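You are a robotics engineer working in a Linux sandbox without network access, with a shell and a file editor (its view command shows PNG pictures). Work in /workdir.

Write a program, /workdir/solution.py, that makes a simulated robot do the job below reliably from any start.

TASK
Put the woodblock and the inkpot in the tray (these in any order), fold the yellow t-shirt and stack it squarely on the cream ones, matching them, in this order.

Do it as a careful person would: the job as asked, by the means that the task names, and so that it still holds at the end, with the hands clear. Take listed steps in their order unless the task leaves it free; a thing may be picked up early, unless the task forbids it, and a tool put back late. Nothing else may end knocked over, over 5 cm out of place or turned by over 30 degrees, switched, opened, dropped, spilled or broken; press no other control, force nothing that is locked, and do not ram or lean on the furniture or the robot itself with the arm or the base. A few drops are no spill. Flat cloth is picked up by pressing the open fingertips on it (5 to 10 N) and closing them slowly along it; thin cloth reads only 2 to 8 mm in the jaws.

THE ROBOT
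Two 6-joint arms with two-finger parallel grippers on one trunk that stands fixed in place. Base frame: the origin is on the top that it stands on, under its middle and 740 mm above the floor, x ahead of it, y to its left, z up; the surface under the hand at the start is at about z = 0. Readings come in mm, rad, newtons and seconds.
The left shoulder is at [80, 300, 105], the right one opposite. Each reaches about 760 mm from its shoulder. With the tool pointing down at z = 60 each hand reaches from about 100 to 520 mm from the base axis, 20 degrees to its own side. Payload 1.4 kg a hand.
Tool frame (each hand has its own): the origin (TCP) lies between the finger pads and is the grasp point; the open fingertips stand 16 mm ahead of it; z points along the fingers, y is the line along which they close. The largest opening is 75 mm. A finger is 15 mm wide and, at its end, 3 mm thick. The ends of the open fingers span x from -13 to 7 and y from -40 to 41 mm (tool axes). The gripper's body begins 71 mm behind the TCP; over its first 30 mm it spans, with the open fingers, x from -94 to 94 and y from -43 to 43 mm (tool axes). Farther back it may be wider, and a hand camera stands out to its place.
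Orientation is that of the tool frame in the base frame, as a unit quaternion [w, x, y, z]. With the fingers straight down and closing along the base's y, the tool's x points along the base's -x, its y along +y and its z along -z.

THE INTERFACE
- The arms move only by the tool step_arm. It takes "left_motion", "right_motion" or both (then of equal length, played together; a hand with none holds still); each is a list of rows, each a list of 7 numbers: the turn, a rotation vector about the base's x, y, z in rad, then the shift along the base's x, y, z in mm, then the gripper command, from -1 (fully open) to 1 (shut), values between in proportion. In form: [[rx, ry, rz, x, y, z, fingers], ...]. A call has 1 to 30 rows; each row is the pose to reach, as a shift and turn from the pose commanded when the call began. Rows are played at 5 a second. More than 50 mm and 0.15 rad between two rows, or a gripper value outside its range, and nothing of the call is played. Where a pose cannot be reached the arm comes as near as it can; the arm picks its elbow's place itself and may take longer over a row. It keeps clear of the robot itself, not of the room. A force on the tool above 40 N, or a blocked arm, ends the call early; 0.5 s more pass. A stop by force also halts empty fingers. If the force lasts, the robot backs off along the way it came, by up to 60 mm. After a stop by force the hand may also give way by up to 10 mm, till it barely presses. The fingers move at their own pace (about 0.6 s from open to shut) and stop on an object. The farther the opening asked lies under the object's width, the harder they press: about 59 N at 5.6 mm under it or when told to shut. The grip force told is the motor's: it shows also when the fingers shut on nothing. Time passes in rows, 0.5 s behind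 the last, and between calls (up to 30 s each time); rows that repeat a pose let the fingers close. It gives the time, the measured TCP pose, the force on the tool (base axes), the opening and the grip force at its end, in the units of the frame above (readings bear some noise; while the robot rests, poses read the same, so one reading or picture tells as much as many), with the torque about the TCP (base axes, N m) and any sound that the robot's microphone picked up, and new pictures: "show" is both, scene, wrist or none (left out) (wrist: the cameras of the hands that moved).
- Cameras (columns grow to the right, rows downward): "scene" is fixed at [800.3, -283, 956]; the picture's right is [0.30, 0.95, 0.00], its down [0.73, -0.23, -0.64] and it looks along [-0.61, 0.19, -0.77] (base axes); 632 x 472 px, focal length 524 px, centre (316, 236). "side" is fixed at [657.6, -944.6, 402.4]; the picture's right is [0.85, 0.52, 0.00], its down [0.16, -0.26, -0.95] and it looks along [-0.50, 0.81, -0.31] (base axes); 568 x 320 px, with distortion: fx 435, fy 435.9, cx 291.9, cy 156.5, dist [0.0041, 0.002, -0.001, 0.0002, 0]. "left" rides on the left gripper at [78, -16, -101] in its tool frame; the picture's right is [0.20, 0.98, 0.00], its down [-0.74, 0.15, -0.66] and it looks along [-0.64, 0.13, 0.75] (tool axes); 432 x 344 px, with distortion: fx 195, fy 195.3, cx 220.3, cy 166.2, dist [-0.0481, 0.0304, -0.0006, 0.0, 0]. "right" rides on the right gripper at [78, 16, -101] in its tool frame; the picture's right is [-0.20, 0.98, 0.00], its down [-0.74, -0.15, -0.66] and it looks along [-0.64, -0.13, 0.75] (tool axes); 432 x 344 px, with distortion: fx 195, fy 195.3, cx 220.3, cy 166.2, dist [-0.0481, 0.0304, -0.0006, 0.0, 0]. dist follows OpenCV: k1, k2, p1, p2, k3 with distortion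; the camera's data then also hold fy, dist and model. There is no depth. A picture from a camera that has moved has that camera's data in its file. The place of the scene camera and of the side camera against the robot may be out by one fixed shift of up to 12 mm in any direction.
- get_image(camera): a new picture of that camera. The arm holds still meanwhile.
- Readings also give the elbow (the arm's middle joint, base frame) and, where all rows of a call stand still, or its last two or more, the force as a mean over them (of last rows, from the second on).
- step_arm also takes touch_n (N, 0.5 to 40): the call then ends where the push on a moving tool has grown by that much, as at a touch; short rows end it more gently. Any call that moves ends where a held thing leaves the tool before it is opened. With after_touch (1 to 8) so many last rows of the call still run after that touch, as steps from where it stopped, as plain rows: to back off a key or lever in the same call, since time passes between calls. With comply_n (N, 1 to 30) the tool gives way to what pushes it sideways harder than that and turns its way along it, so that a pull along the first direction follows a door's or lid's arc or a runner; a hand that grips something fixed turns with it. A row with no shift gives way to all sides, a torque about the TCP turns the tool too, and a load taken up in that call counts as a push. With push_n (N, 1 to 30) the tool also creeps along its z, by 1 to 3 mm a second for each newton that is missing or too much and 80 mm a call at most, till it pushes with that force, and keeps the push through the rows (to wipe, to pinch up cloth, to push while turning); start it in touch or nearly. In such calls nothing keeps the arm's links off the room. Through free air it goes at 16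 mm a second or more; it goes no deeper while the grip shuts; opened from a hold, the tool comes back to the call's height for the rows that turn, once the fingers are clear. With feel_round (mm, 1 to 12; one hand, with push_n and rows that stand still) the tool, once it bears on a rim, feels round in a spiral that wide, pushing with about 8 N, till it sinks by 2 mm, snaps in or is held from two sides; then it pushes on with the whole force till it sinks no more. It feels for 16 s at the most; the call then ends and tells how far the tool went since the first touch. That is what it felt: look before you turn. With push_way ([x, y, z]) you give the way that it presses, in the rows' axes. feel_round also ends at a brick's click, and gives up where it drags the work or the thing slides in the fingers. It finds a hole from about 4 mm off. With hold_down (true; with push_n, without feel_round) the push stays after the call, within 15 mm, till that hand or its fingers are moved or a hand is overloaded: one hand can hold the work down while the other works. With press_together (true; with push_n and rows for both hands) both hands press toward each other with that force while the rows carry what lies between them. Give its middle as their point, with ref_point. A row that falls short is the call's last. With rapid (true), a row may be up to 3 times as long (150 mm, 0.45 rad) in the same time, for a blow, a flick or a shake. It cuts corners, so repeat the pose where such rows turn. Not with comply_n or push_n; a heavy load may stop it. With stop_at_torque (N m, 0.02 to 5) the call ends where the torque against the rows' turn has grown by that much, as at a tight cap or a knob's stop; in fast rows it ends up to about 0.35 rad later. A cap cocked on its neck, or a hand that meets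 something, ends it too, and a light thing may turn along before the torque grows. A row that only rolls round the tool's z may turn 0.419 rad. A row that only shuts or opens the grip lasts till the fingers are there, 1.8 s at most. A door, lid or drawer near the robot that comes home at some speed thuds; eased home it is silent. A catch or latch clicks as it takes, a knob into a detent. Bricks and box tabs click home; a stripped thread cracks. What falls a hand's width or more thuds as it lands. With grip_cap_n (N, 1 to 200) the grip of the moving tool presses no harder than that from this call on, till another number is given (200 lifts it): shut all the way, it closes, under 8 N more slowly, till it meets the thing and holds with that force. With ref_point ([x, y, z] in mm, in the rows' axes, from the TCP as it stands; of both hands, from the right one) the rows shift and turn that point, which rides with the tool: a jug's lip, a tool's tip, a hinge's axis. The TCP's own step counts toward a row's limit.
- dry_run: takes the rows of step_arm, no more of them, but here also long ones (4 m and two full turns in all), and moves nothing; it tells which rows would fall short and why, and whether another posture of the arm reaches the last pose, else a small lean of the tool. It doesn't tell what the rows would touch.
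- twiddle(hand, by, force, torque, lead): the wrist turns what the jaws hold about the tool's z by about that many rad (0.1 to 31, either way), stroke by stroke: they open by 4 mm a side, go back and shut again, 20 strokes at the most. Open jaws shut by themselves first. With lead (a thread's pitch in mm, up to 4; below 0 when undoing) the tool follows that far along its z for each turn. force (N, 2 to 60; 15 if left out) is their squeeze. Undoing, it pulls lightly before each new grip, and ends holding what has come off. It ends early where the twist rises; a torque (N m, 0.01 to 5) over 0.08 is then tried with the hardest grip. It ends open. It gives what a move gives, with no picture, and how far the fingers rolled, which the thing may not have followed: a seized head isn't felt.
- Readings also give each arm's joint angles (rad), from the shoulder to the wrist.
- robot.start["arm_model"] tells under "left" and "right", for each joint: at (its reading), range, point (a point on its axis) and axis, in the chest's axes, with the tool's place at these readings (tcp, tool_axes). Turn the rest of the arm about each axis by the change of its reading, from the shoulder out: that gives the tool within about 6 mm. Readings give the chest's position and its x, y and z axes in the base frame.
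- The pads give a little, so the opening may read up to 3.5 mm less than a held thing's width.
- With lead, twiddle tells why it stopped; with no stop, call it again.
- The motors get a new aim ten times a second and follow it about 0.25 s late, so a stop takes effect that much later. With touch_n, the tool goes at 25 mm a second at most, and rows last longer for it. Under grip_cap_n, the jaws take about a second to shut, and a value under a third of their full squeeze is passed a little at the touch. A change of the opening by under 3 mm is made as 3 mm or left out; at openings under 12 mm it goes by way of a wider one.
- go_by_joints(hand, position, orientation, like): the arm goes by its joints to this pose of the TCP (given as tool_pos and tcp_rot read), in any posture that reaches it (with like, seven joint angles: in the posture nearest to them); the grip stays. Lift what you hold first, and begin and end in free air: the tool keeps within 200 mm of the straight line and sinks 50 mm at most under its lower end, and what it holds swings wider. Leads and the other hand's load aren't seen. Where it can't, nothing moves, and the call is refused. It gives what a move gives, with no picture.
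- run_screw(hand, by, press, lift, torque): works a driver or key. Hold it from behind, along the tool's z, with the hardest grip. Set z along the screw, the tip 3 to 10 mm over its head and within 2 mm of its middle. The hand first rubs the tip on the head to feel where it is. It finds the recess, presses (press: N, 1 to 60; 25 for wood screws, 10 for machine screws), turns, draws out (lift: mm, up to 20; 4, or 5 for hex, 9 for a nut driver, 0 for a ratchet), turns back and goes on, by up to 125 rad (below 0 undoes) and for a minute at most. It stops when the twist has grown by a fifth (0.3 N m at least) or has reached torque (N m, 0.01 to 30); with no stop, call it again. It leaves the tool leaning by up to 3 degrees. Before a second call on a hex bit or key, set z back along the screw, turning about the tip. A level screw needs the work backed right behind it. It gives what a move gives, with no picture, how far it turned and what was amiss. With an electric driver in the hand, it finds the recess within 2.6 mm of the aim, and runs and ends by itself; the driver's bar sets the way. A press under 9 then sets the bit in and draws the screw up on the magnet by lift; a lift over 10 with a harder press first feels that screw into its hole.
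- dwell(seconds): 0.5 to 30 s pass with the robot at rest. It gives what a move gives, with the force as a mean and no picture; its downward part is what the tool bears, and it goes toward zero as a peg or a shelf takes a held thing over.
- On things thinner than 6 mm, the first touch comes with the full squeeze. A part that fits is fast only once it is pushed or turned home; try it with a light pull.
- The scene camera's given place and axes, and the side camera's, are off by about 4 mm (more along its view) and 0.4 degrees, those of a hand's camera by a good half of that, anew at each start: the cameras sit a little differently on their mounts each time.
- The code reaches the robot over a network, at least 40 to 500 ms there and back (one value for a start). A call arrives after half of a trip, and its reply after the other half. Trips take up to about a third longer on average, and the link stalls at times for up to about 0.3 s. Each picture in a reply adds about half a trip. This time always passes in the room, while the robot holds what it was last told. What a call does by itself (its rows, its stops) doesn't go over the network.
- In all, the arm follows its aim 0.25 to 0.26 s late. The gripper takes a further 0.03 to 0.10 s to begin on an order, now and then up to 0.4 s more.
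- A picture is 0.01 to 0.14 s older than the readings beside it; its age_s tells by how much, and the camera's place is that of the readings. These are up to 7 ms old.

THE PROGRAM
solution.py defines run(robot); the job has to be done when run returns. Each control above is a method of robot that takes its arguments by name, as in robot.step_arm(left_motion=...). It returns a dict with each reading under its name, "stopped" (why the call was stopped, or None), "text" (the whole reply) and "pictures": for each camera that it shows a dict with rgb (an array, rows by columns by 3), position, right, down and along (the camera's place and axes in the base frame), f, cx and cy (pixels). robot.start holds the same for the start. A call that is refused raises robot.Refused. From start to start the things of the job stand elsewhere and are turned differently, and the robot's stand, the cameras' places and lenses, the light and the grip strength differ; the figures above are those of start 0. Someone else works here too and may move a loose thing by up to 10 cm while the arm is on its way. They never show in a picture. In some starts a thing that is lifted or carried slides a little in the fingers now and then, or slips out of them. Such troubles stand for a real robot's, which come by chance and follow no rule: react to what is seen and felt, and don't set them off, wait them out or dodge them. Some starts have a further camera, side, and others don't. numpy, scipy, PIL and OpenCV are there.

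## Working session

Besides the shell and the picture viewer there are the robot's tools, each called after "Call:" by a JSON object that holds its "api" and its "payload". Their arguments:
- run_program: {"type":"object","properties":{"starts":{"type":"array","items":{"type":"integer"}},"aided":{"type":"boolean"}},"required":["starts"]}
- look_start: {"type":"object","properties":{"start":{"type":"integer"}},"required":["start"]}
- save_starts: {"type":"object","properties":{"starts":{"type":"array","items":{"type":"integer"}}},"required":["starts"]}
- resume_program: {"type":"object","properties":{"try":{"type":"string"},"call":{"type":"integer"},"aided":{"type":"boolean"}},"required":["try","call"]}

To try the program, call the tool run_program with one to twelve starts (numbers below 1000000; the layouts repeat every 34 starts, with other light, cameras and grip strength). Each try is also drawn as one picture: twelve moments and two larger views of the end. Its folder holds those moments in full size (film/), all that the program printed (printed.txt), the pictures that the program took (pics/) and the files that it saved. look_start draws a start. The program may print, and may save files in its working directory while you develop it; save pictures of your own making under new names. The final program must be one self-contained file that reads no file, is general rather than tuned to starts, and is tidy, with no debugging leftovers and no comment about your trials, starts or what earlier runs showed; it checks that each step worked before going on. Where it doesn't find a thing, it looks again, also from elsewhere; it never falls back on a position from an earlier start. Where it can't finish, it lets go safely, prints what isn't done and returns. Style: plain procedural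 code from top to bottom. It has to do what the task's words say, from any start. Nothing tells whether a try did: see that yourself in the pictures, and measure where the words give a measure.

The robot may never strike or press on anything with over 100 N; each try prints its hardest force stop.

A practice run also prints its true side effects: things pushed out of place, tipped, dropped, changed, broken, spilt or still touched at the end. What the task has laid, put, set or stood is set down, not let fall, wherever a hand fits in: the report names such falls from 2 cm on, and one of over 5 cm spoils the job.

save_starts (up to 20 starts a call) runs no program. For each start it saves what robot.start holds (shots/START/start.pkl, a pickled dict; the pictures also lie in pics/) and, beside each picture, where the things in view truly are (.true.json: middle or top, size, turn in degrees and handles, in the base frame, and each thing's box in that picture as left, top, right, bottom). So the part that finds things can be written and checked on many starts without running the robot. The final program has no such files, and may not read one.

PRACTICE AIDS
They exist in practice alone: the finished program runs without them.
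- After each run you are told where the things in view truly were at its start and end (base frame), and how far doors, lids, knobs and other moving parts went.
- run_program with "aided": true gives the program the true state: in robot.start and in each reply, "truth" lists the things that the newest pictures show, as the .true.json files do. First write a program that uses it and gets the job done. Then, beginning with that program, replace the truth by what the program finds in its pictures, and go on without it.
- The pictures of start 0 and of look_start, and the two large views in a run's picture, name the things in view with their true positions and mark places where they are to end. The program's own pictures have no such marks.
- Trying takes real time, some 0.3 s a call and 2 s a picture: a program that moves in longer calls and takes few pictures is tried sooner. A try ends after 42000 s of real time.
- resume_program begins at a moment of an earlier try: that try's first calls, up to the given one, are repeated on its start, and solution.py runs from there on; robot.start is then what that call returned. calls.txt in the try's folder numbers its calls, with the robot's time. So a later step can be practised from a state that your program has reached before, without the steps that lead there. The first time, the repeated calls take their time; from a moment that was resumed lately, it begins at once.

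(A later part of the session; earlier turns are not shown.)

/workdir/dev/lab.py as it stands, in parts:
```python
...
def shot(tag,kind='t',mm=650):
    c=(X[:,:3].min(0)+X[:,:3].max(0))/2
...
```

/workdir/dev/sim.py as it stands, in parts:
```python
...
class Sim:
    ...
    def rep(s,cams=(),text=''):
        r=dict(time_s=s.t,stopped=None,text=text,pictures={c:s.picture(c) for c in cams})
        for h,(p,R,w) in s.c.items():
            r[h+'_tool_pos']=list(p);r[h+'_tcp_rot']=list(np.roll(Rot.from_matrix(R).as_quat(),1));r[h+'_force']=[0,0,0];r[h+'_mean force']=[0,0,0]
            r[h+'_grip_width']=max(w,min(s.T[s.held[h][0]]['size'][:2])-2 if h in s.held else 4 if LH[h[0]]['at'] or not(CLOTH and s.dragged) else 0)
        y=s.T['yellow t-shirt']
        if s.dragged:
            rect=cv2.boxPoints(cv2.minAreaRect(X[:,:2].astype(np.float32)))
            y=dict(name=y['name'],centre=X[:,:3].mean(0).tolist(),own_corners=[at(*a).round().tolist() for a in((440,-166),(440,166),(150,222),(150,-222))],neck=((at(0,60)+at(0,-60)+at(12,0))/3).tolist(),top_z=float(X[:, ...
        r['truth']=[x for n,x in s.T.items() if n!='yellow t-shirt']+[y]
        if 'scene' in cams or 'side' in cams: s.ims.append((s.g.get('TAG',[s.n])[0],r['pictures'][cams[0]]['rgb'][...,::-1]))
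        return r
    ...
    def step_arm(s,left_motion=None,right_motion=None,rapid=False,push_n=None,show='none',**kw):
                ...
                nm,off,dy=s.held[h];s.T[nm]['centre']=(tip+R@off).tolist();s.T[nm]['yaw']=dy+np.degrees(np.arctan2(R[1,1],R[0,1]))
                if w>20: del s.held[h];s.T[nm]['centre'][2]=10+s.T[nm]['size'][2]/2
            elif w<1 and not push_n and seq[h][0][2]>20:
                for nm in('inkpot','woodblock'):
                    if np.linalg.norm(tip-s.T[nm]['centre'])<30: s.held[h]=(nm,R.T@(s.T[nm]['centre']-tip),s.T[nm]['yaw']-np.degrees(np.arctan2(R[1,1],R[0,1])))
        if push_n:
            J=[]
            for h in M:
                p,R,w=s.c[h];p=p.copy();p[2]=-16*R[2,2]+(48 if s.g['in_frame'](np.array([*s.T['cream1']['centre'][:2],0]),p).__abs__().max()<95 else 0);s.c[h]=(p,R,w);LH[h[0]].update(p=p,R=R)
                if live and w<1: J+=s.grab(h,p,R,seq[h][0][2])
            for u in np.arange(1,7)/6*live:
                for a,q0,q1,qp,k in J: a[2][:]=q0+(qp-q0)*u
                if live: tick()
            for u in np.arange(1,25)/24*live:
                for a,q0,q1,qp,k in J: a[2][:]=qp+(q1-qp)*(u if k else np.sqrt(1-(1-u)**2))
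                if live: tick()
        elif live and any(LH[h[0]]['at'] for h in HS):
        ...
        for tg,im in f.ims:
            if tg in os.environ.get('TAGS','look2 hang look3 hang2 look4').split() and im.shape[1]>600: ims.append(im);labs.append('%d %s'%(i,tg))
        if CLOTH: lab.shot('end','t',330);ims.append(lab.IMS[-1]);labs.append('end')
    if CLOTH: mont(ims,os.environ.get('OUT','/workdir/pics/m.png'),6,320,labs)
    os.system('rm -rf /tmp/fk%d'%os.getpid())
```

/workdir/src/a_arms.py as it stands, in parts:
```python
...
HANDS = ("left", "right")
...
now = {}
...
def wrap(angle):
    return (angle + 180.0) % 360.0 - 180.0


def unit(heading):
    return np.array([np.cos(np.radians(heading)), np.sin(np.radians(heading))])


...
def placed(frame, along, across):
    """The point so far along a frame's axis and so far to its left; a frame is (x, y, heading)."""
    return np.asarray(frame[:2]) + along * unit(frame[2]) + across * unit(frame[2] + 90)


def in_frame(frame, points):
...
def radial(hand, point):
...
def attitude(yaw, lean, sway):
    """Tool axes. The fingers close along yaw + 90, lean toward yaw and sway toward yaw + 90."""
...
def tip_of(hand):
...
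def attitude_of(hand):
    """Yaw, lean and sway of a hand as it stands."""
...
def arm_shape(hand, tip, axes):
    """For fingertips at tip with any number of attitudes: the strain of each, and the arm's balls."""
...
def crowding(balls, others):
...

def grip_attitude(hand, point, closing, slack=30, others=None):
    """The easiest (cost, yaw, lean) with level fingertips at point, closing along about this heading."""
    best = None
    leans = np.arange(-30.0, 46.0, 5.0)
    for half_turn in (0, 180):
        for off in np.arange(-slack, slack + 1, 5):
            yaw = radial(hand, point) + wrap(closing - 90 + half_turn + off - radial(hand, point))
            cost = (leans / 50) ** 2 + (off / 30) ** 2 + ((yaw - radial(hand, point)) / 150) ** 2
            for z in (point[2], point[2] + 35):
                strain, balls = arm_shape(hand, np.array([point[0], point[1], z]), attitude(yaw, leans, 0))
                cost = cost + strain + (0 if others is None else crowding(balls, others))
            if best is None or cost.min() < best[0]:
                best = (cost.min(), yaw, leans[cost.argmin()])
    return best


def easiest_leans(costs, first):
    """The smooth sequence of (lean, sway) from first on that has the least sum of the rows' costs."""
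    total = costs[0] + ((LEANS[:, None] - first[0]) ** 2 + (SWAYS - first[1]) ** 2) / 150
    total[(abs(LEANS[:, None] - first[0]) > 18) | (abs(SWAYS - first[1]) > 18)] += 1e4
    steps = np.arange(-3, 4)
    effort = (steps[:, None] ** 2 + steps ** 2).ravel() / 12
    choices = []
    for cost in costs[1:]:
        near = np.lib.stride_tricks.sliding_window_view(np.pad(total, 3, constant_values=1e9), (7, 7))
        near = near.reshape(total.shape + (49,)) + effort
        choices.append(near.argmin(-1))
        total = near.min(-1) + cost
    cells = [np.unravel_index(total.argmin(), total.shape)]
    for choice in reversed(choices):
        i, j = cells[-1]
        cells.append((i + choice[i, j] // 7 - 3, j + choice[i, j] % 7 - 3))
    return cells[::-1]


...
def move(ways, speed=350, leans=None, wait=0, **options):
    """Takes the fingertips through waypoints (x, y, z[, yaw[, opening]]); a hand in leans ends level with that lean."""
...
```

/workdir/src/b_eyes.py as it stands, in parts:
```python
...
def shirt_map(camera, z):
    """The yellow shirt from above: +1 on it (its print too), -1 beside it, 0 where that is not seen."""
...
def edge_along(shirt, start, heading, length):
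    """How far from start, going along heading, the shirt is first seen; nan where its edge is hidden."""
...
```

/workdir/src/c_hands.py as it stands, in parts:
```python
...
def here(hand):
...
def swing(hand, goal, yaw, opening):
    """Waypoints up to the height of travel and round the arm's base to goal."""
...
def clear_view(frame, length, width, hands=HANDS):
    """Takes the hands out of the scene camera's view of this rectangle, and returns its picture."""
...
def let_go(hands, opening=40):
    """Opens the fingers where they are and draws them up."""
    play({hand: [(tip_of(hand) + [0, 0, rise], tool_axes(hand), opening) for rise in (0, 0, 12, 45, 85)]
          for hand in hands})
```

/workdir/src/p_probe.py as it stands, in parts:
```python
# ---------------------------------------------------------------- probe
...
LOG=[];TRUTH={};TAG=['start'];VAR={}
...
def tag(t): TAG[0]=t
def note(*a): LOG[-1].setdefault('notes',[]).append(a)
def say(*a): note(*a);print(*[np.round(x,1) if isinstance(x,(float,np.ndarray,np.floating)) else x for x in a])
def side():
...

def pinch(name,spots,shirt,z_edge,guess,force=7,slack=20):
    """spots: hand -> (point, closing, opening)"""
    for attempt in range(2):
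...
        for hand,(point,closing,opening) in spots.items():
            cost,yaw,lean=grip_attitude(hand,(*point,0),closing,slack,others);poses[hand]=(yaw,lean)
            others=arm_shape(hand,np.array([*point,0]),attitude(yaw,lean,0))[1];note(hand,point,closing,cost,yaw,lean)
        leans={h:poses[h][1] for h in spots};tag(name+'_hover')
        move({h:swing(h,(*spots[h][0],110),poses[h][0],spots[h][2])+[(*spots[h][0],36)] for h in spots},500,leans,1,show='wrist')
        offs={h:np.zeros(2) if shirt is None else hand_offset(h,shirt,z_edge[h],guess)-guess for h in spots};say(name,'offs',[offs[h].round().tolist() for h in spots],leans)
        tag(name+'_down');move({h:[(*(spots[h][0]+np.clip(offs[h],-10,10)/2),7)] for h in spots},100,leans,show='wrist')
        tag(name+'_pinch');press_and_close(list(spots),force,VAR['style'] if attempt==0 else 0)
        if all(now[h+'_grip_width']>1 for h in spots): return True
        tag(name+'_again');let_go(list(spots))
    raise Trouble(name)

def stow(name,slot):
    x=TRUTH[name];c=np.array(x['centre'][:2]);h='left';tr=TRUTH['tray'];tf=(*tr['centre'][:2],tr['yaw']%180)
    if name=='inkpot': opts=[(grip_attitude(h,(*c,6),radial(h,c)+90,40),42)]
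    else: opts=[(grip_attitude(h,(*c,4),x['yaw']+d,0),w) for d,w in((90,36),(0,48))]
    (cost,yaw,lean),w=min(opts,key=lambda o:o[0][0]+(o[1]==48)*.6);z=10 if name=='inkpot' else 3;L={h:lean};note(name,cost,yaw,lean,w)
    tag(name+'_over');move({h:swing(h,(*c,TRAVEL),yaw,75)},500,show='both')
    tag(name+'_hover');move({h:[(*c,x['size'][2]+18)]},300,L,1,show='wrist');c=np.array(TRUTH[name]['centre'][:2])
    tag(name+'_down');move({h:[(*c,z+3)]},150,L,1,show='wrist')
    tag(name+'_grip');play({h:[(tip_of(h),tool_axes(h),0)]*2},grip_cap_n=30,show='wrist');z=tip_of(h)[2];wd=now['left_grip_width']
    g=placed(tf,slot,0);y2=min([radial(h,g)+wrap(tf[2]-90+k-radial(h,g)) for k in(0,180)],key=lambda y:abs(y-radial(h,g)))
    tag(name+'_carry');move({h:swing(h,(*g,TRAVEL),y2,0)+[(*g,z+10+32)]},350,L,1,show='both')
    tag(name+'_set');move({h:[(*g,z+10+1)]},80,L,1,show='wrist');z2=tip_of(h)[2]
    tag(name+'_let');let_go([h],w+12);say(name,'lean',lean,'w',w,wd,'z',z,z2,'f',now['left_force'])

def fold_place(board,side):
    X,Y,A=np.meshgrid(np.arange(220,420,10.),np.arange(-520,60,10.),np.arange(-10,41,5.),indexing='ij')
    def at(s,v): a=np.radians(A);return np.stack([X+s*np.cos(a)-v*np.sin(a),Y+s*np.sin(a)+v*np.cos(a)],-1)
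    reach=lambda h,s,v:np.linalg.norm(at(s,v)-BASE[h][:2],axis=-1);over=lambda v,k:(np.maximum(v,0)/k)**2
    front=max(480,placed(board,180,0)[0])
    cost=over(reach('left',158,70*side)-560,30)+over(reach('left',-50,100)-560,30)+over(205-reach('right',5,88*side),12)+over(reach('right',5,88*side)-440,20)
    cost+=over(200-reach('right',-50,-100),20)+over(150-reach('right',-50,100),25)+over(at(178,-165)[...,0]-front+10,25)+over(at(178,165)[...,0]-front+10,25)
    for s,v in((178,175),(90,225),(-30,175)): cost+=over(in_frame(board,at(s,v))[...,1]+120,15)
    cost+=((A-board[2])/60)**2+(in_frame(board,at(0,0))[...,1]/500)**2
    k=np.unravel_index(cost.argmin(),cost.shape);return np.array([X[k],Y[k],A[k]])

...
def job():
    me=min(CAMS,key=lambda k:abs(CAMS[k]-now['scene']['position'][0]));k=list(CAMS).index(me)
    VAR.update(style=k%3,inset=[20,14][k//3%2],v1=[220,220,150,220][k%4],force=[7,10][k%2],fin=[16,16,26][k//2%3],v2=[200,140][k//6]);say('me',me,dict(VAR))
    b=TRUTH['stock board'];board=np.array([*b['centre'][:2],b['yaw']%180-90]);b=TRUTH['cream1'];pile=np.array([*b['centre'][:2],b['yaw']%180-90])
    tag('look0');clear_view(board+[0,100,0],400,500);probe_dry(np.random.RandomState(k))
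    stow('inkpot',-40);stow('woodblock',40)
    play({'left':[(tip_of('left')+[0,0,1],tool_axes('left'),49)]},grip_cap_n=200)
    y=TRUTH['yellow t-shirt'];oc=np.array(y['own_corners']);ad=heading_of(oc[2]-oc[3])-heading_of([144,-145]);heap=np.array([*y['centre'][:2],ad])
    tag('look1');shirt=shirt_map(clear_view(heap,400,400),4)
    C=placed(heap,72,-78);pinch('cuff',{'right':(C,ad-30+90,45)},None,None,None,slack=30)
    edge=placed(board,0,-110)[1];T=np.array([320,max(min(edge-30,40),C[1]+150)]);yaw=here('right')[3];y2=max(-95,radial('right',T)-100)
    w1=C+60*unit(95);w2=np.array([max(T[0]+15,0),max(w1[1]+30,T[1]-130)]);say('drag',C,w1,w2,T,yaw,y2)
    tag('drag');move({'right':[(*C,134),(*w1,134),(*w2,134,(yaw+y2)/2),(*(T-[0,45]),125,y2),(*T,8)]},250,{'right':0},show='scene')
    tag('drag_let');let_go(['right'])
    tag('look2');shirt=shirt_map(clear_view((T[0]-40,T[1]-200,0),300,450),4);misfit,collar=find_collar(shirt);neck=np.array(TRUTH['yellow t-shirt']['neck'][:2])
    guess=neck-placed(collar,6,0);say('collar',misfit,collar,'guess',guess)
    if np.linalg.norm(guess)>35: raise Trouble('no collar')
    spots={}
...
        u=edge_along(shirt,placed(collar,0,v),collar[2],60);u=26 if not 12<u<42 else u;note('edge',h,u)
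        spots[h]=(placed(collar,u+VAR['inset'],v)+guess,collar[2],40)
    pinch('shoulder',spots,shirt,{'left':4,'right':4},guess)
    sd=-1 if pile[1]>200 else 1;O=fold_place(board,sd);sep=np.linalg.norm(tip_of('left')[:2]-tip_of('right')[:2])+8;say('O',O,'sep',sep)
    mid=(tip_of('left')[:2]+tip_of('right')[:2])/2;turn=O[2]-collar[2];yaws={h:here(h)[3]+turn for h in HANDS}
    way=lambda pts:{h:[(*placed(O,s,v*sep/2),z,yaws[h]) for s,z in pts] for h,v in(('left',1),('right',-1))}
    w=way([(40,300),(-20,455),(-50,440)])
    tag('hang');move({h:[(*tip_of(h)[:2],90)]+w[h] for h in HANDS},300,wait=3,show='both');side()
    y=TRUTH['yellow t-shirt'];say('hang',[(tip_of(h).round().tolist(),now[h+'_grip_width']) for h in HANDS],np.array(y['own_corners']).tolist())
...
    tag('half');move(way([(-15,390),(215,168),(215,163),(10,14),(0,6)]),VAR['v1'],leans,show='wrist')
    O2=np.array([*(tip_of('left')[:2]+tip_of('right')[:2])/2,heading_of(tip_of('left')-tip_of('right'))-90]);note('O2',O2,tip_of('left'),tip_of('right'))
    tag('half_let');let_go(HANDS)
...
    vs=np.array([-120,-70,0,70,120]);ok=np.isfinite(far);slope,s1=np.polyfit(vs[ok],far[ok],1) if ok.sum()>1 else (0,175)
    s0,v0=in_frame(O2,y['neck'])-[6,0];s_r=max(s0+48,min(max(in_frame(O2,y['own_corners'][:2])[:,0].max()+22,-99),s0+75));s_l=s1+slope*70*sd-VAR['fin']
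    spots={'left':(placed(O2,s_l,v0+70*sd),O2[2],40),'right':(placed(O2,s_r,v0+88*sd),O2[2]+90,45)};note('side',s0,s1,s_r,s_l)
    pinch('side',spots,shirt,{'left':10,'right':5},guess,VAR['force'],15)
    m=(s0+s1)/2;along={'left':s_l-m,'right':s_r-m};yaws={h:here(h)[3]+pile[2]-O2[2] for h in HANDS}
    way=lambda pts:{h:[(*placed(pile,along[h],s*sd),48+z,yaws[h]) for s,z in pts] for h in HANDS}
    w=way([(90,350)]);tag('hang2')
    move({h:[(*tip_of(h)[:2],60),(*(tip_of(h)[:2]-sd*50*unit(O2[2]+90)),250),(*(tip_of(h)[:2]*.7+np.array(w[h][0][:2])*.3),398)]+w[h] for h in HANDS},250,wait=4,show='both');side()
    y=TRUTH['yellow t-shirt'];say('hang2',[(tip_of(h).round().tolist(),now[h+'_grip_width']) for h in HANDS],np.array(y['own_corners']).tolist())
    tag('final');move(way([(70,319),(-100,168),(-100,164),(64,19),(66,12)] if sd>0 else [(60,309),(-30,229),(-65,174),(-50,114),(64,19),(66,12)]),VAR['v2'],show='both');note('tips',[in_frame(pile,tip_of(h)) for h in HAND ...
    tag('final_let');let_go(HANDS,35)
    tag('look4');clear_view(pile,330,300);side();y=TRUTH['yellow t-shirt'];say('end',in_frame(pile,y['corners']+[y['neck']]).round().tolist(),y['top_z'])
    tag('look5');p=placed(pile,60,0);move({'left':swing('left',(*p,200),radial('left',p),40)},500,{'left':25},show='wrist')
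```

View /workdir/pics/m.png

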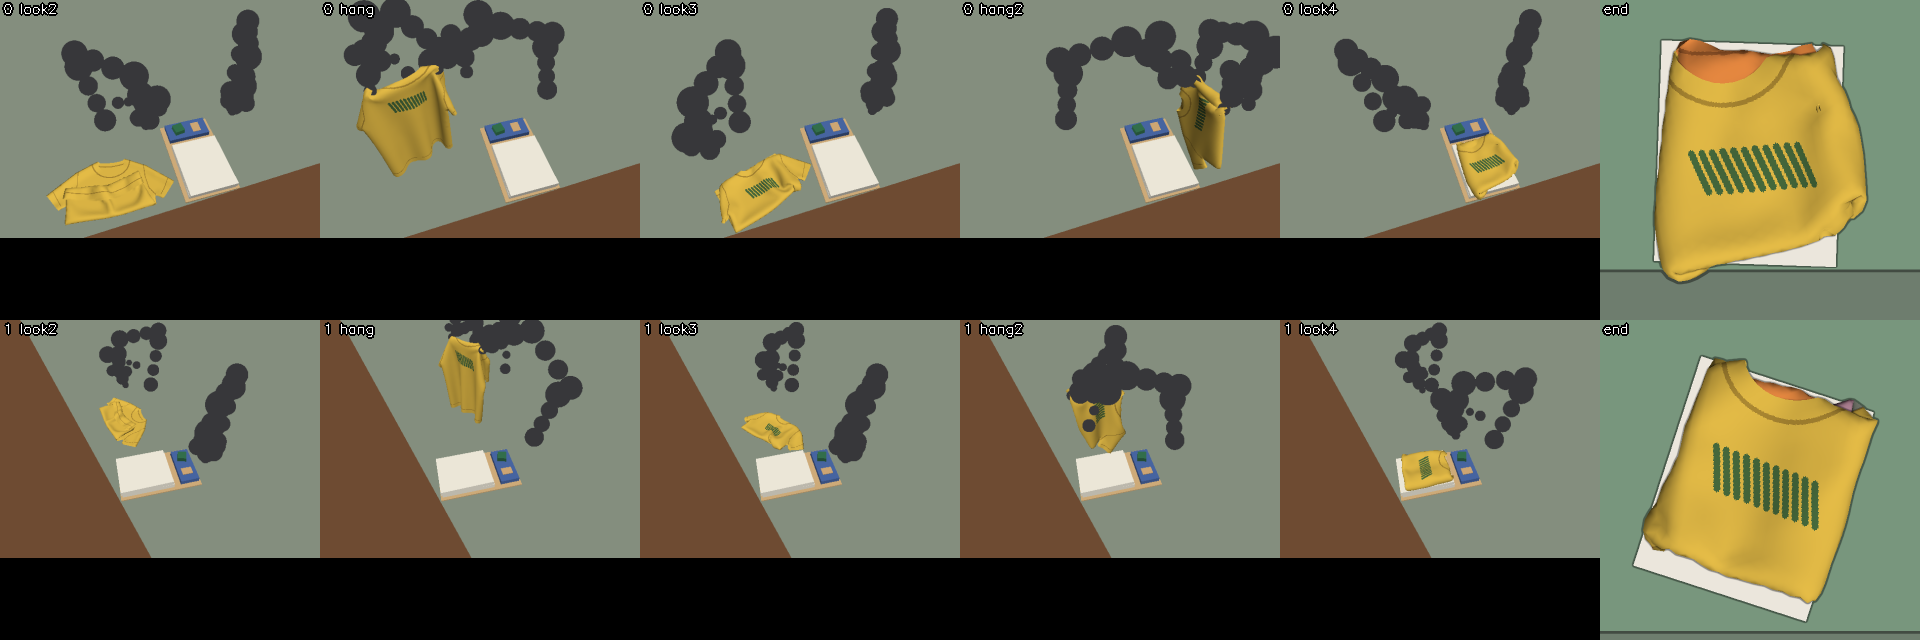

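```bash
cd /workdir; python3 - <<'E'
s=open('src/a_arms.py').read()
a=s.index('def grip_attitude(');b=s.index('def easiest_leans')
s=s[:a]+'''def grip_options(hand, point, yaws):
    """Level attitudes at a point for these (yaw, cost), the easiest first: (cost, yaw, lean, balls)."""
    leans = np.arange(-30.0, 46.0, 5.0)
    options = []
    for yaw, cost in yaws:
        costs = cost + (leans / 50) ** 2 + ((yaw - radial(hand, point)) / 150) ** 2
        for rise in (35, 0):
            strain, balls = arm_shape(hand, np.add(point, [0, 0, rise]), attitude(yaw, leans, 0))
            costs = costs + strain
        options += zip(costs, [yaw] * len(leans), leans, balls)
    return sorted(options, key=lambda option: option[0])[:80]


def yaws_for(hand, point, closing, slack):
    """The yaws that close the fingers along this heading, or within slack of it, each with its cost."""
    return [(radial(hand, point) + wrap(closing - 90 + half_turn + off - radial(hand, point)), (off / 25) ** 2)
            for half_turn in (0, 180) for off in np.arange(-slack, slack + 1, 5)]


def best_grips(options):
    """Of each hand's options, those that are easiest together: their cost, the yaws and the leans."""
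    lists = list(options.values())
    total = np.array([option[0] for option in lists[0]])
    if len(lists) == 2:
        first, second = (np.array([option[3] for option in each]) for each in lists)
        total = total[:, None] + [option[0] for option in lists[1]] + crowding(first[:, None], second)
    picks = {hand: options[hand][k] for hand, k in zip(options, np.unravel_index(total.argmin(), total.shape))}
    return total.min(), {hand: picks[hand][1] for hand in picks}, {hand: picks[hand][2] for hand in picks}


'''+s[b:]
open('src/a_arms.py','w').write(s)
s=open('src/p_probe.py').read()
a=s.index("        poses={};others=None");b=s.index("        offs={h")
s=s[:a]+'''        cost,yaws,leans=best_grips({h:grip_options(h,(*p,0),yaws_for(h,p,c,slack)) for h,(p,c,o) in spots.items()});note(spots,cost,yaws,leans);tag(name+'_hover')
        move({h:swing(h,(*spots[h][0],110),yaws[h],spots[h][2])+[(*spots[h][0],36)] for h in spots},500,leans,1,show='wrist')
'''+s[b:]
s=s.replace("for h in spots],leans)","for h in spots],'cost',cost,[int(v) for v in leans.values()])")
s=s.replace("opts=[(grip_attitude(h,(*c,6),radial(h,c)+90,40),42)]","opts=[(grip_options(h,(*c,6),yaws_for(h,c,radial(h,c)+90,40))[0][:3],42)]").replace("(grip_attitude(h,(*c,4),x['yaw']+d,0),w)","(grip_options(h,(*c,4),yaws_for(h,c,x['yaw']+d,0))[0][:3],w)")
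s=s.replace("leans={h:grip_attitude(h,way([(0,0)])[h][0][:3],yaws[h]+90,0)[2] for h in HANDS}","leans=best_grips({h:grip_options(h,way([(0,0)])[h][0][:3],[(yaws[h],0)]) for h in HANDS})[2]")
s=s.replace("inset=[20,14][k//3%2],","inset=[6,12,20,12][k//3],v=[94,82,94,94,94,82,94,82,94,82,94,94][k],")
s=s.replace("for h,v in(('left',94),('right',-94)):","for h,v in(('left',VAR['v']),('right',-VAR['v'])):").replace("u=26 if not 12<u<42 else u","u0=10+(VAR['v']-67)*.58;u=u0 if not abs(u-u0)<15 else u")
s=s.replace("guess=neck-placed(collar,6,0);","guess=neck-placed(collar,6,0) if not hasattr(now['robot'].r,'err') else now['robot'].r.err[:2];")
a=s.index("    tag('look3')");b=s.index("    s0,v0=in_frame")
s=s[:a]+'''    for rnd in range(2):
        tag('look3');shirt=shirt_map(clear_view((*placed(O,65,0),O[2]),300,420),8);side();y=TRUTH['yellow t-shirt'];F=O2-[*guess,0]
        far=np.array([300-edge_along(shirt,placed(F,300,v),F[2]+180,250) for v in(-120,-70,0,70,120)]);near=np.array([edge_along(shirt,placed(F,-120,v),F[2],200)-120 for v in(-100,-54,0,54,100)])
        say('half far',far,'near',near,'hem,cuffs,neck',in_frame(O2,y['own_corners']+[y['neck']]).round().tolist(),y['top_z'])
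        vs=np.array([-120,-70,0,70,120]);ok=np.isfinite(far);slope,s1=np.polyfit(vs[ok],far[ok],1) if ok.sum()>1 else (0,180)
        if rnd or in_frame(O2,y['neck'])[0]<-16: break
        spots={h:(placed(O2,s1+slope*v-14,v),O2[2],40) for h,v in(('left',120),('right',-120))};pinch('fold',spots,shirt,{'left':10,'right':10},guess,VAR['force'])
        leans={h:round(attitude_of(h)[1]/5)*5 for h in HANDS};way=lambda pts:{h:[(*placed(O2,s,v*124),z) for s,z in pts] for h,v in(('left',1),('right',-1))}
        tag('refold_hang');move(way([(s1-20,50),(s1-90,170),(-35,275),(-45,255)]),300,wait=2,show='both');side()
        tag('refold');move(way([(-35,212),(168,22),(178,7)]),220,leans,show='wrist');tag('refold_let');let_go(HANDS)
'''+s[b:]
s=s.replace("VAR['v2'],show='both');note('tips'","VAR['v2'],show='both');say('tips'").replace("[in_frame(pile,tip_of(h)) for h in HANDS],[tip_of(h)[2] for h in HANDS]","[[*in_frame(pile,tip_of(h)).round().tolist(),round(tip_of(h)[2])] for h in HANDS]")
open('src/p_probe.py','w').write(s)
E
cat src/a_arms.py src/b_eyes.py src/c_hands.py src/p_probe.py > solution.py; (OUT=/tmp/a.png python3 dev/sim.py 0 6 > /tmp/l0 2>&1 & OUT=/tmp/b.png python3 dev/sim.py 1 17 > /tmp/l1 2>&1; wait); grep -hv "offs\|took\|lean" /tmp/l0 /tmp/l1; python3 -c "
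import cv2,numpy as np;cv2.imwrite('pics/m.png',np.vstack([cv2.imread('/tmp/%s.png'%k) for k in 'ab']))"
```

```text
me 0 {'style': 0, 'inset': 6, 'v': 94, 'v1': 220, 'force': 7, 'fin': 16, 'v2': 200}
drag [ 236.4 -446. ] [ 231.2 -386.3] [ 335.  -226.9] [320.  -96.9] -56.5 -62.0
collar 2.4 [ 198.6 -305.7  -11.2] guess [10.6  2.4]
O [ 260. -310.   15.] sep 191.8
hang [([187.0, -230.0, 440.0], 4), ([237.0, -416.0, 440.0], 4)] [[265.0, -443.0, 49.0], [177.0, -218.0, 42.0], [190.0, -210.0, 272.0], [197.0, -471.0, 300.0]]
half far [174.5 173.5 168.5 177.5 179.5] near [-43.5 -43.5 -37.5 -34.5 -24.5] hem,cuffs,neck [[-43.0, -149.0], [-16.0, 152.0], [130.0, 207.0], [113.0, -216.0], [-20.0, -0.0]] 36.0
hang2 [([448.0, 129.0, 398.0], 4), ([310.0, 134.0, 398.0], 4)] [[304.0, 172.0, 163.0], [270.0, 163.0, 366.0], [387.0, 192.0, 311.0], [428.0, 81.0, 119.0]]
tips [[86.0, 66.0, 60], [-52.0, 66.0, 60]]
end [[-114.0, 111.0], [-106.0, -109.0], [123.0, -101.0], [115.0, 119.0], [-94.0, -14.0]] 97.3
start 0 time 82.4 calls 38 cpu 26.9 {} W 218 L 230 y0 -102 y1 116 x0 -110 x1 120 wn 190 wf 216 fill 84 neck -21 top 49 med 24 sd 11 steep 24
   strain {}
me 6 {'style': 1, 'inset': 6, 'v': 82, 'v1': 220, 'force': 10, 'fin': 16, 'v2': 200}
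drag [ 171.8 -493.4] [ 166.6 -433.7] [ 335.  -282.6] [ 320.  -152.6] -66.7 -70.4
collar 2.1 [ 210.  -362.8  -11.3] guess [-1.9  4.4]
O [ 270. -360.   15.] sep 166.6
hang [([200.0, -292.0, 440.0], 4), ([243.0, -453.0, 440.0], 4)] [[279.0, -481.0, 37.0], [206.0, -266.0, 33.0], [191.0, -282.0, 259.0], [237.0, -532.0, 287.0]]
half far [175.5 182.5 187.5 183.5 170.5] near [-46.5 -46.5 -46.5 -43.5 -43.5] hem,cuffs,neck [[-15.0, -120.0], [-39.0, 144.0], [154.0, 168.0], [123.0, -202.0], [-11.0, 5.0]] 45.2
half far [203.5 205.5 208.5 202.5 198.5] near [-24.5 -16.5 -11.5 -13.5  -8.5] hem,cuffs,neck [[-9.0, -117.0], [-8.0, 160.0], [141.0, 206.0], [145.0, -210.0], [12.0, 3.0]] 34.2
hang2 [([461.0, 44.0, 398.0], 4), ([331.0, 72.0, 398.0], 4)] [[320.0, 111.0, 192.0], [280.0, 115.0, 374.0], [399.0, 99.0, 300.0], [474.0, 8.0, 137.0]]
tips [[82.0, 66.0, 60], [-51.0, 66.0, 60]]
end [[-95.0, -127.0], [135.0, -96.0], [106.0, 126.0], [-124.0, 96.0], [-83.0, -22.0]] 97.9
start 6 time 99.4 calls 45 cpu 38.0 {('half_let', 'left', 'unreach'): np.float64(-0.11), ('refold_let', 'left', 'unreach'): np.float64(-0.09), ('refold_let', 'right', 'unreach'): np.float64(-0.07), ('look5', 'left', 'unreach'): np.float64(-0.18), ('look5', 'left', 'jump'): np.float64(0.94)} W 218 L 248 y0 -100 y1 118 x0 -116 x1 132 wn 182 wf 218 fill 81 neck -34 top 50 med 24 sd 10 steep 22
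   strain {('side_down', 'l'): 3.7, ('look5', 'l'): 22.9}
me 1 {'style': 1, 'inset': 20, 'v': 82, 'v1': 220, 'force': 10, 'fin': 16, 'v2': 140}
drag [ 298.7 -225.4] [ 293.5 -165.6] [335 -90] [320  40] -41.3 -47.4
collar 1.9 [ 196.6 -162.4  -11.2] guess [ 9.7 -3.7]
O [ 260. -100.   15.] sep 166.6
hang [([190.0, -32.0, 440.0], 4), ([233.0, -193.0, 440.0], 4)] [[253.0, -175.0, 56.0], [200.0, -55.0, 56.0], [203.0, 21.0, 275.0], [248.0, -265.0, 288.0]]
half far [165.5 164.5 168.5 178.5 165.5] near [-63.5 -55.5 -56.5 -57.5 -59.5] hem,cuffs,neck [[-16.0, -72.0], [-33.0, 51.0], [106.0, 213.0], [115.0, -206.0], [-28.0, 1.0]] 35.8
hang2 [([483.0, 120.0, 398.0], 4), ([352.0, 162.0, 398.0], 4)] [[322.0, 162.0, 395.0], [319.0, 156.0, 287.0], [439.0, 215.0, 129.0], [422.0, 83.0, 291.0]]
tips [[84.0, -66.0, 60], [-53.0, -66.0, 60]]
end [[-129.0, -87.0], [106.0, -98.0], [116.0, 118.0], [-119.0, 129.0], [-101.0, -0.0]] 93.4
start 1 time 84.8 calls 38 cpu 27.7 {} W 216 L 238 y0 -94 y1 122 x0 -126 x1 112 wn 204 wf 212 fill 89 neck -14 top 45 med 24 sd 10 steep 12
   strain {}
me 17 {'style': 0, 'inset': 12, 'v': 94, 'v1': 220, 'force': 10, 'fin': 16, 'v2': 200}
drag [ 175.9 -487.6] [ 170.7 -427.8] [ 335. -275.] [ 320. -145.] -62.3 -69.2
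collar 2.5 [ 207.8 -338.3  -11. ] guess [  1.7 -11.1]
O [ 270. -340.   15.] sep 189.7
hang [([197.0, -261.0, 440.0], 4), ([246.0, -445.0, 440.0], 4)] [[277.0, -464.0, 52.0], [243.0, -250.0, 52.0], [188.0, -210.0, 285.0], [222.0, -517.0, 306.0]]
half far [185.5 182.5 174.5 156.5 166.5] near [-23.5 -43.5 -35.5 -47.5 -41.5] hem,cuffs,neck [[-23.0, -139.0], [-1.0, 92.0], [116.0, 206.0], [125.0, -203.0], [-27.0, 2.0]] 39.6
hang2 [([429.0, 91.0, 398.0], 4), ([301.0, 86.0, 398.0], 4)] [[287.0, 94.0, 195.0], [267.0, 73.0, 403.0], [348.0, 138.0, 300.0], [449.0, 79.0, 145.0]]
tips [[79.0, 66.0, 60], [-49.0, 66.0, 60]]
end [[-126.0, 91.0], [-77.0, -129.0], [135.0, -81.0], [86.0, 138.0], [-86.0, -10.0]] 99.0
start 17 time 82.6 calls 38 cpu 28.0 {('half_let', 'left', 'unreach'): np.float64(-0.06), ('side_hover', 'gap'): 8, ('side_down', 'gap'): 9, ('side_pinch', 'gap'): 9, ('hang2', 'gap'): 14, ('look5', 'left', 'jump'): np.float64(0.74)} W 214 L 242 y0 -96 y1 118 x0 -114 x1 128 wn 194 wf 208 fill 81 neck -23 top 51 med 26 sd 11 steep 40
   strain {('side_hover', 'l'): 3.4, ('side_hover', 'r'): 4.0, ('side_down', 'l'): 3.5, ('side_down', 'r'): 3.7}
```

View /workdir/pics/m.png

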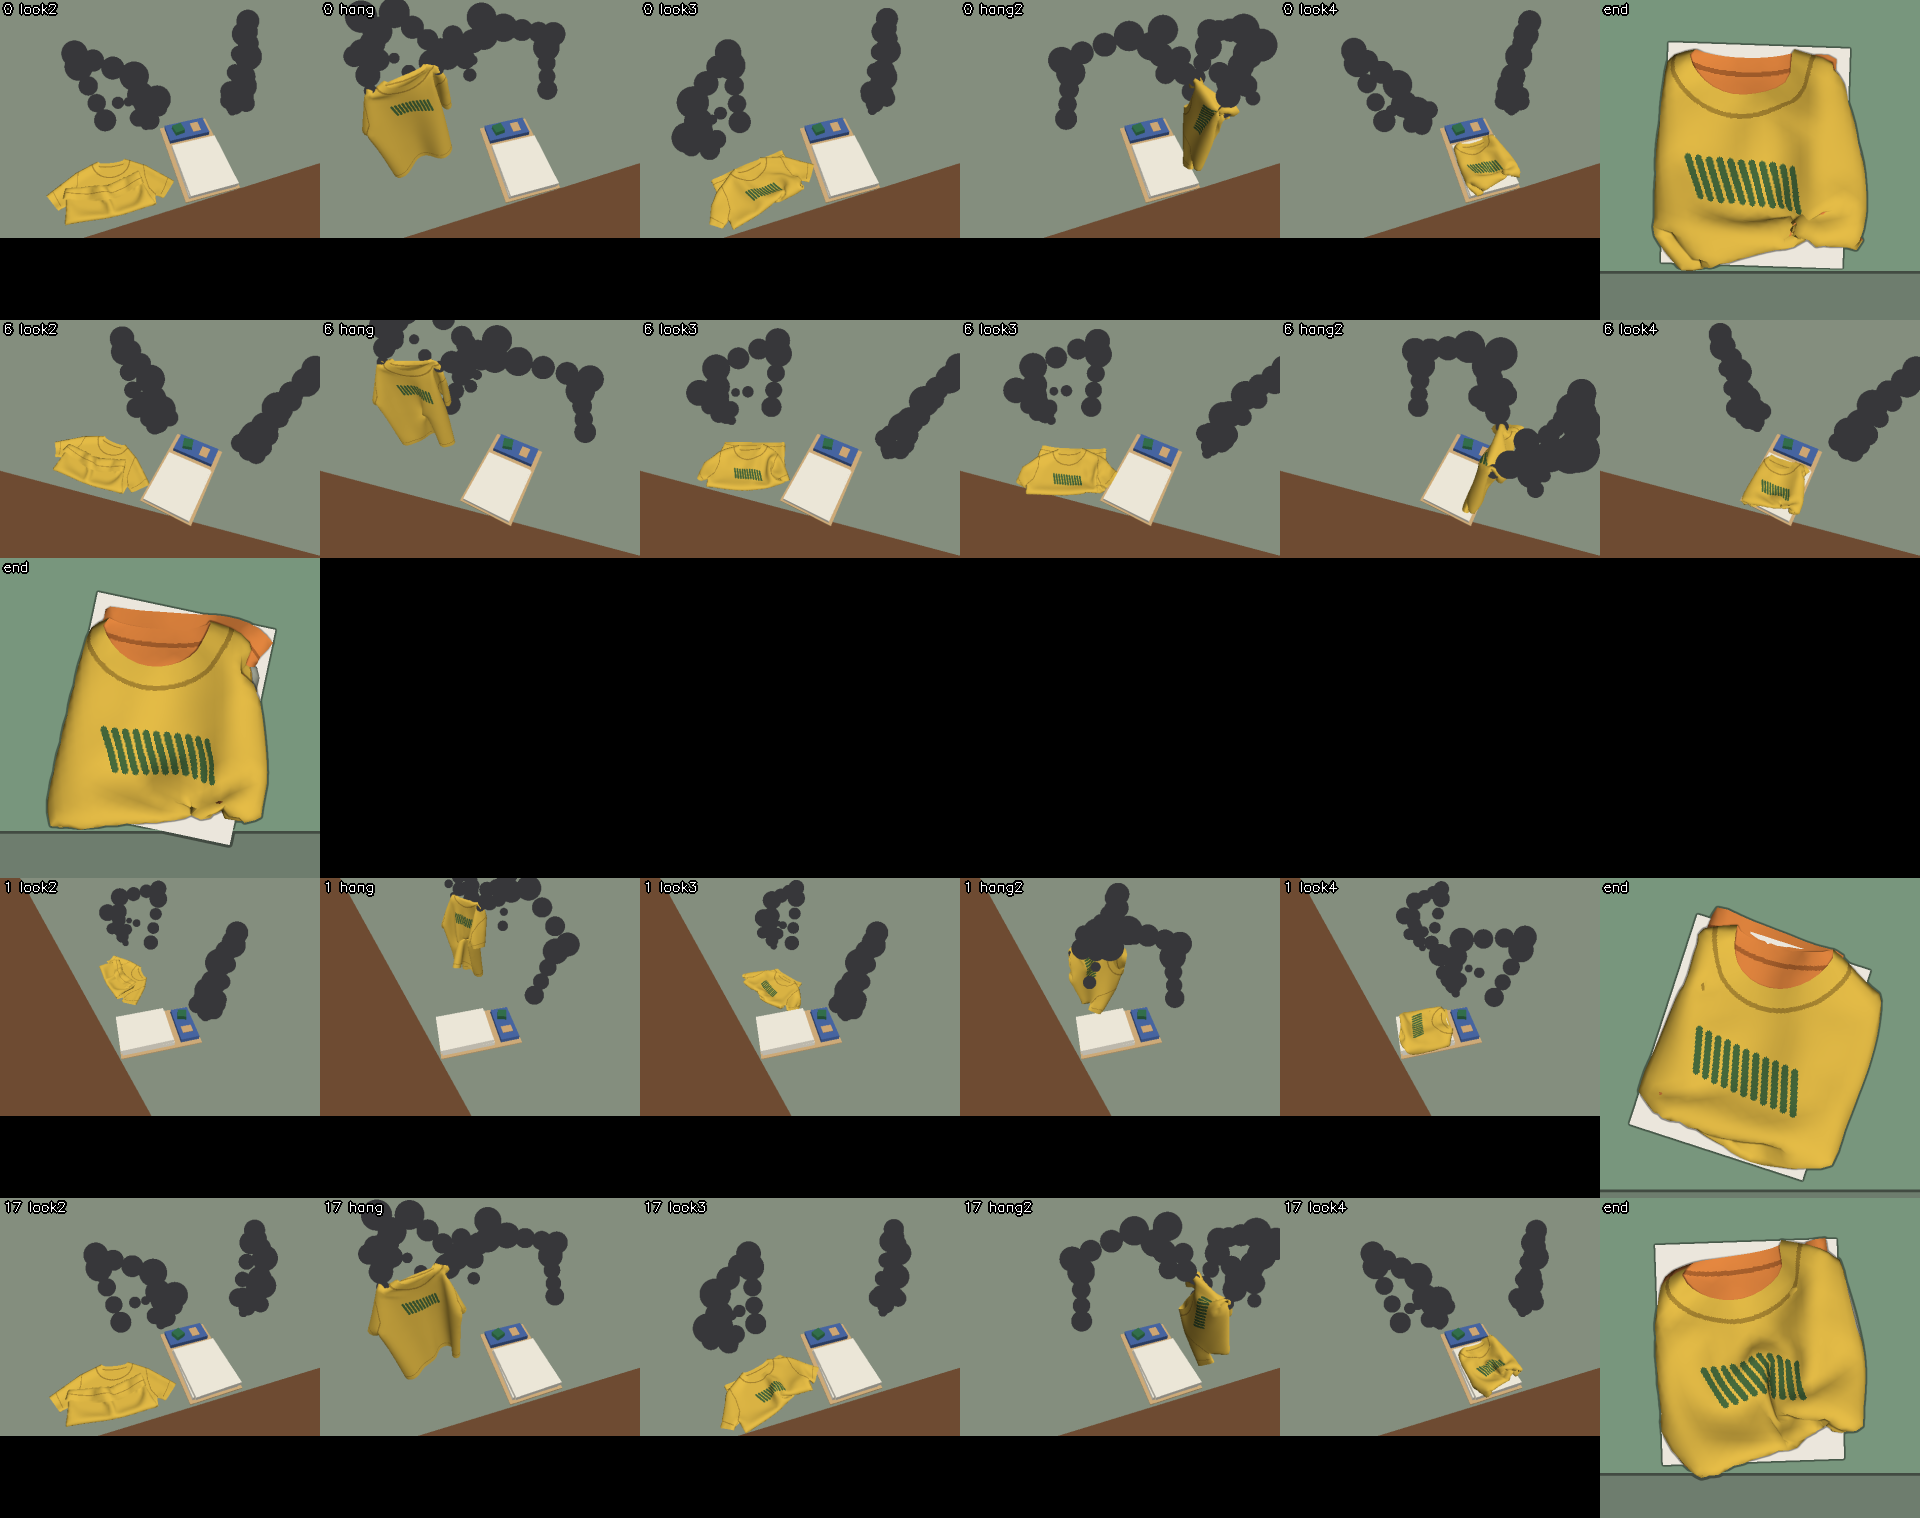

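```bash
cd /workdir; python3 - <<'E'
s=open('src/p_probe.py').read()
a=s.index("    for rnd in range(2):");b=s.index("    m=(s0+s1)/2")
s=s[:a]+'''    z0=0;how=VAR['how']
    for rnd in range(2):
        tag('look3');shirt=shirt_map(clear_view((*placed(O2,65,0),O2[2]),300,420),8+z0);side();y=TRUTH['yellow t-shirt'];F=O2-[*guess,0]
        vs=np.array([-120,-70,0,70,120] if not z0 else [-30,0,40,80,110])
        far=np.array([300-edge_along(shirt,placed(F,300,v),F[2]+180,250) for v in vs]);near=np.array([edge_along(shirt,placed(F,-120,v),F[2],200)-120 for v in(-100,-54,0,54,100)])
        say('half far',far,'near',near,'hem,cuffs,neck',in_frame(O2,y['own_corners']+[y['neck']]).round().tolist(),y['top_z'])
        ok=np.isfinite(far);slope,s1=np.polyfit(vs[ok],far[ok],1) if ok.sum()>1 else (0,180)
        if rnd or in_frame(O2,y['neck'])[0]<-16 and how!='C': break
        spots={h:(placed(O2,s1+slope*v-14,v),O2[2],40) for h,v in(('left',120),('right',-120))};pinch('fold',spots,shirt,{'left':10,'right':10},guess,VAR['force'])
        O3=O2
        if how=='C': O3=np.array([*placed(pile,-78,-45*sd),pile[2]]);z0=48
        yaws={h:here(h)[3]+O3[2]-O2[2] for h in HANDS};way=lambda F,pts:{h:[(*placed(F,s,v*124),z,yaws[h]) for s,z in pts] for h,v in(('left',1),('right',-1))}
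        leans=best_grips({h:grip_options(h,way(O3,[(178,z0)])[h][0][:3],[(yaws[h],0)]) for h in HANDS})[2]
        tag('refold_hang');move({h:[w[:3] for w in way(O2,[(s1-20,50),(s1-90,170),(40,260+z0)])[h]]+way(O3,[(-35,275+z0),(-50,255+z0)])[h] for h in HANDS},300,wait=3,show='both');side()
        tag('refold');move(way(O3,[(-45,212+z0),(160,22+z0),(170,7+z0)]),220,leans,show='wrist');tag('refold_let');let_go(HANDS);O2=O3
    s0,v0=in_frame(O2,y['neck'])-[6,0];s_r=max(s0+48,min(in_frame(O2,y['own_corners'][:2])[:,0].max()+22,s0+70));s_l=s1+slope*80*sd
    if how=='A': s_l-=VAR['fin'];spots={'left':(placed(O2,s_l,v0+78*sd),O2[2],40),'right':(placed(O2,s_r,v0+88*sd),O2[2]+90,45)}
    if how=='B': s_l,s_r=s_r-6,s_l-27;spots={'left':(placed(O2,s_l,v0+76*sd),O2[2],36),'right':(placed(O2,s_r,v0+88*sd),O2[2]+90,45)}
    if how=='C': s_l-=27;spots={'left':(placed(O2,s_l,v0+88*sd),O2[2]+90,45),'right':(placed(O2,s_r,v0+88*sd),O2[2]+90,45)}
    note('side',s0,s1,s_r,s_l)
    pinch('side',spots,shirt,{'left':8+z0,'right':8+z0},guess,VAR['force'],15,z0)
'''+s[b:]
s=s.replace("force=7,slack=20):","force=7,slack=20,z0=0):").replace("grip_options(h,(*p,0),yaws_for(h,p,c,slack))","grip_options(h,(*p,z0),yaws_for(h,p,c,slack))").replace("(*spots[h][0],110),","(*spots[h][0],110+z0/2),").replace("[(*spots[h][0],36)]","[(*spots[h][0],36+z0)]").replace("-10,10)/2),7)]","-10,10)/2),7+z0)]")
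s=s.replace("[(*tip_of(h)[:2],60),(*(tip_of(h)[:2]-sd*50*unit(O2[2]+90)),250),","[(*tip_of(h)[:2],60+z0),(*(tip_of(h)[:2]+(60 if how=='B' else -50)*sd*unit(O2[2]+90)),250),")
s=s.replace("(*(tip_of(h)[:2]*.7+np.array(w[h][0][:2])*.3),398)]","(*(tip_of(h)[:2]*.6+np.array(w[h][0][:2])*.4),398)]")
s=s.replace("VAR.update(style=k%3,","VAR.update(how=os.environ.get('HOW') or 'ABCCABCABCAB'[k],style=k%3,").replace("import pickle,time","import pickle,time,os")
s=s.replace("v=[94,82,94,94,94,82,94,82,94,82,94,94][k]","v=[94,102][k%2]")
s=s.replace("cost=over(reach('left',158,70*side)-560,30)+","cost=over(reach('left',*{'A':(158,78*side),'B':(5,76*side),'C':(165,120)}[VAR['how']])-560,30)+")
s=s.replace("    cost+=((A-board[2])/60)**2","    cost+=((A-board[2]+20*(VAR['how']=='B'))/(60 if VAR['how']!='B' else 15))**2")
s=s.replace("move({'left':swing('left',(*p,200),radial('left',p),40)},500,{'left':25},show='wrist')","move({'left':swing('left',(*p,190),radial('left',p),40)},500,show='wrist')")
open('src/p_probe.py','w').write(s)
s=open('src/c_hands.py').read()
s=s.replace("for rise in (0, 0, 12, 45, 85)]","for rise in (0, 0, 12, 40)]")
open('src/c_hands.py','w').write(s)
s=open('dev/sim.py').read()
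s=s.replace("__abs__().max()<95","__abs__().max()<112 and abs(p[1]-s.T['cream1']['centre'][1])<105").replace("'look2 hang look3 hang2 look4'","'look3 hang2'")
s=s.replace("ims.append(lab.IMS[-1]);labs.append('end')","ims.append(lab.IMS[-1]);labs.append('end');k=-len(ims)%4;ims+=[0*ims[-1]]*k;labs+=['']*k").replace(",6,320,labs)",",4,240,labs)")
s=s.replace("s.ims.append((s.g.get('TAG',[s.n])[0],r['pictures'][cams[0]]['rgb'][...,::-1]))","tg=s.g.get('TAG',[s.n])[0];lab.shot('','x' if 'hang' in tg else 't',520);s.ims.append((tg,lab.IMS[-1] if 'scene' in cams else None))").replace("and im.shape[1]>600","and im is not None")
open('dev/sim.py','w').write(s)
E
cat src/a_arms.py src/b_eyes.py src/c_hands.py src/p_probe.py > solution.py; (HOW=B OUT=/tmp/a.png python3 dev/sim.py 0 6 17 15 > /tmp/l0 2>&1 & HOW=C OUT=/tmp/b.png python3 dev/sim.py 0 6 17 15 > /tmp/l1 2>&1; wait); grep -h "^start\|strain\|^O\|Error\|TROU" /tmp/l0 /tmp/l1 | sed 's/np.float64//g'; python3 -c "
import cv2,numpy as np;cv2.imwrite('pics/m.png',np.hstack([cv2.imread('/tmp/%s.png'%k) for k in 'ab']))"
```

```text
O [ 280. -300.   -5.] sep 191.8
start 0 time 81.6 calls 38 cpu 27.8 {('side_hover', 'left', 'jump'): (0.71), ('side_hover', 'gap'): -2, ('side_down', 'left', 'jump'): (0.67), ('side_down', 'gap'): 9, ('side_pinch', 'gap'): 9, ('hang2', 'gap'): 13} W 216 L 234 y0 -104 y1 112 x0 -134 x1 100 wn 214 wf 202 fill 86 neck -3 top 53 med 21 sd 12 steep 20
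   strain {('side_hover', 'l'): 7.3, ('side_hover', 'r'): 6.9, ('side_down', 'l'): 2.6}
O [ 240. -350.  -10.] sep 207.0
start 6 time 82.8 calls 38 cpu 29.5 {('side_hover', 'gap'): 6, ('side_down', 'gap'): 13} W 220 L 216 y0 -110 y1 110 x0 -122 x1 94 wn 210 wf 188 fill 85 neck 3 top 52 med 30 sd 9 steep 23
   strain {('side_hover', 'l'): 3.2, ('side_hover', 'r'): 3.5}
O [ 270. -330.  -10.] sep 206.9
start 17 time 81.6 calls 38 cpu 29.8 {('side_hover', 'gap'): -4, ('side_down', 'gap'): 0, ('side_pinch', 'gap'): 0} W 222 L 226 y0 -106 y1 116 x0 -126 x1 100 wn 218 wf 208 fill 84 neck -10 top 46 med 25 sd 12 steep 37
   strain {('side_hover', 'l'): 7.0, ('side_hover', 'r'): 7.7, ('side_down', 'l'): 6.3, ('side_down', 'r'): 5.6}
O [ 300. -280.   -5.] sep 191.1
start 15 time 83.0 calls 38 cpu 30.4 {('side_hover', 'gap'): -10, ('side_down', 'gap'): -6, ('side_pinch', 'gap'): -6} W 226 L 226 y0 -108 y1 118 x0 -134 x1 92 wn 222 wf 194 fill 82 neck 0 top 52 med 27 sd 9 steep 31
   strain {('side_hover', 'l'): 9.5, ('side_hover', 'r'): 9.5, ('side_down', 'l'): 8.5, ('side_down', 'r'): 7.7}
O [ 260. -310.   10.] sep 191.8
start 0 time 99.2 calls 45 cpu 36.9 {('side_hover', 'gap'): 11, ('side_down', 'gap'): 14, ('side_pinch', 'gap'): 14} W 202 L 238 y0 -98 y1 104 x0 -114 x1 124 wn 186 wf 192 fill 85 neck -29 top 51 med 24 sd 10 steep 22
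   strain {}
O [ 270. -360.   10.] sep 207.0
start 6 time 101.2 calls 45 cpu 38.8 {('side_hover', 'gap'): -4, ('side_down', 'gap'): 6, ('side_pinch', 'gap'): 5} W 200 L 242 y0 -96 y1 104 x0 -118 x1 124 wn 194 wf 184 fill 85 neck -15 top 46 med 23 sd 7 steep 7
   strain {('side_hover', 'l'): 7.5, ('side_hover', 'r'): 7.2, ('side_down', 'l'): 3.3, ('side_down', 'r'): 3.2}
O [ 270. -350.   10.] sep 206.9
start 17 time 99.6 calls 45 cpu 38.9 {('side_hover', 'gap'): 13, ('side_down', 'gap'): 12, ('side_pinch', 'gap'): 12} W 208 L 240 y0 -106 y1 102 x0 -116 x1 124 wn 198 wf 200 fill 86 neck -6 top 42 med 23 sd 8 steep 3
   strain {}
O [ 280. -290.   15.] sep 191.1
start 15 time 101.2 calls 45 cpu 39.2 {('refold_let', 'right', 'unreach'): (-0.18), ('side_hover', 'gap'): 7, ('side_down', 'gap'): 7, ('side_pinch', 'gap'): 7, ('hang2', 'right', 'unreach'): (-0.01)} W 196 L 268 y0 -98 y1 98 x0 -130 x1 138 wn 154 wf 196 fill 73 neck -27 top 50 med 32 sd 7 steep 23
   strain {('side_hover', 'l'): 2.8, ('side_hover', 'r'): 3.0, ('side_down', 'l'): 2.7, ('side_down', 'r'): 2.9, ('hang2', 'r'): 5.1, ('final', 'r'): 3.3}
```

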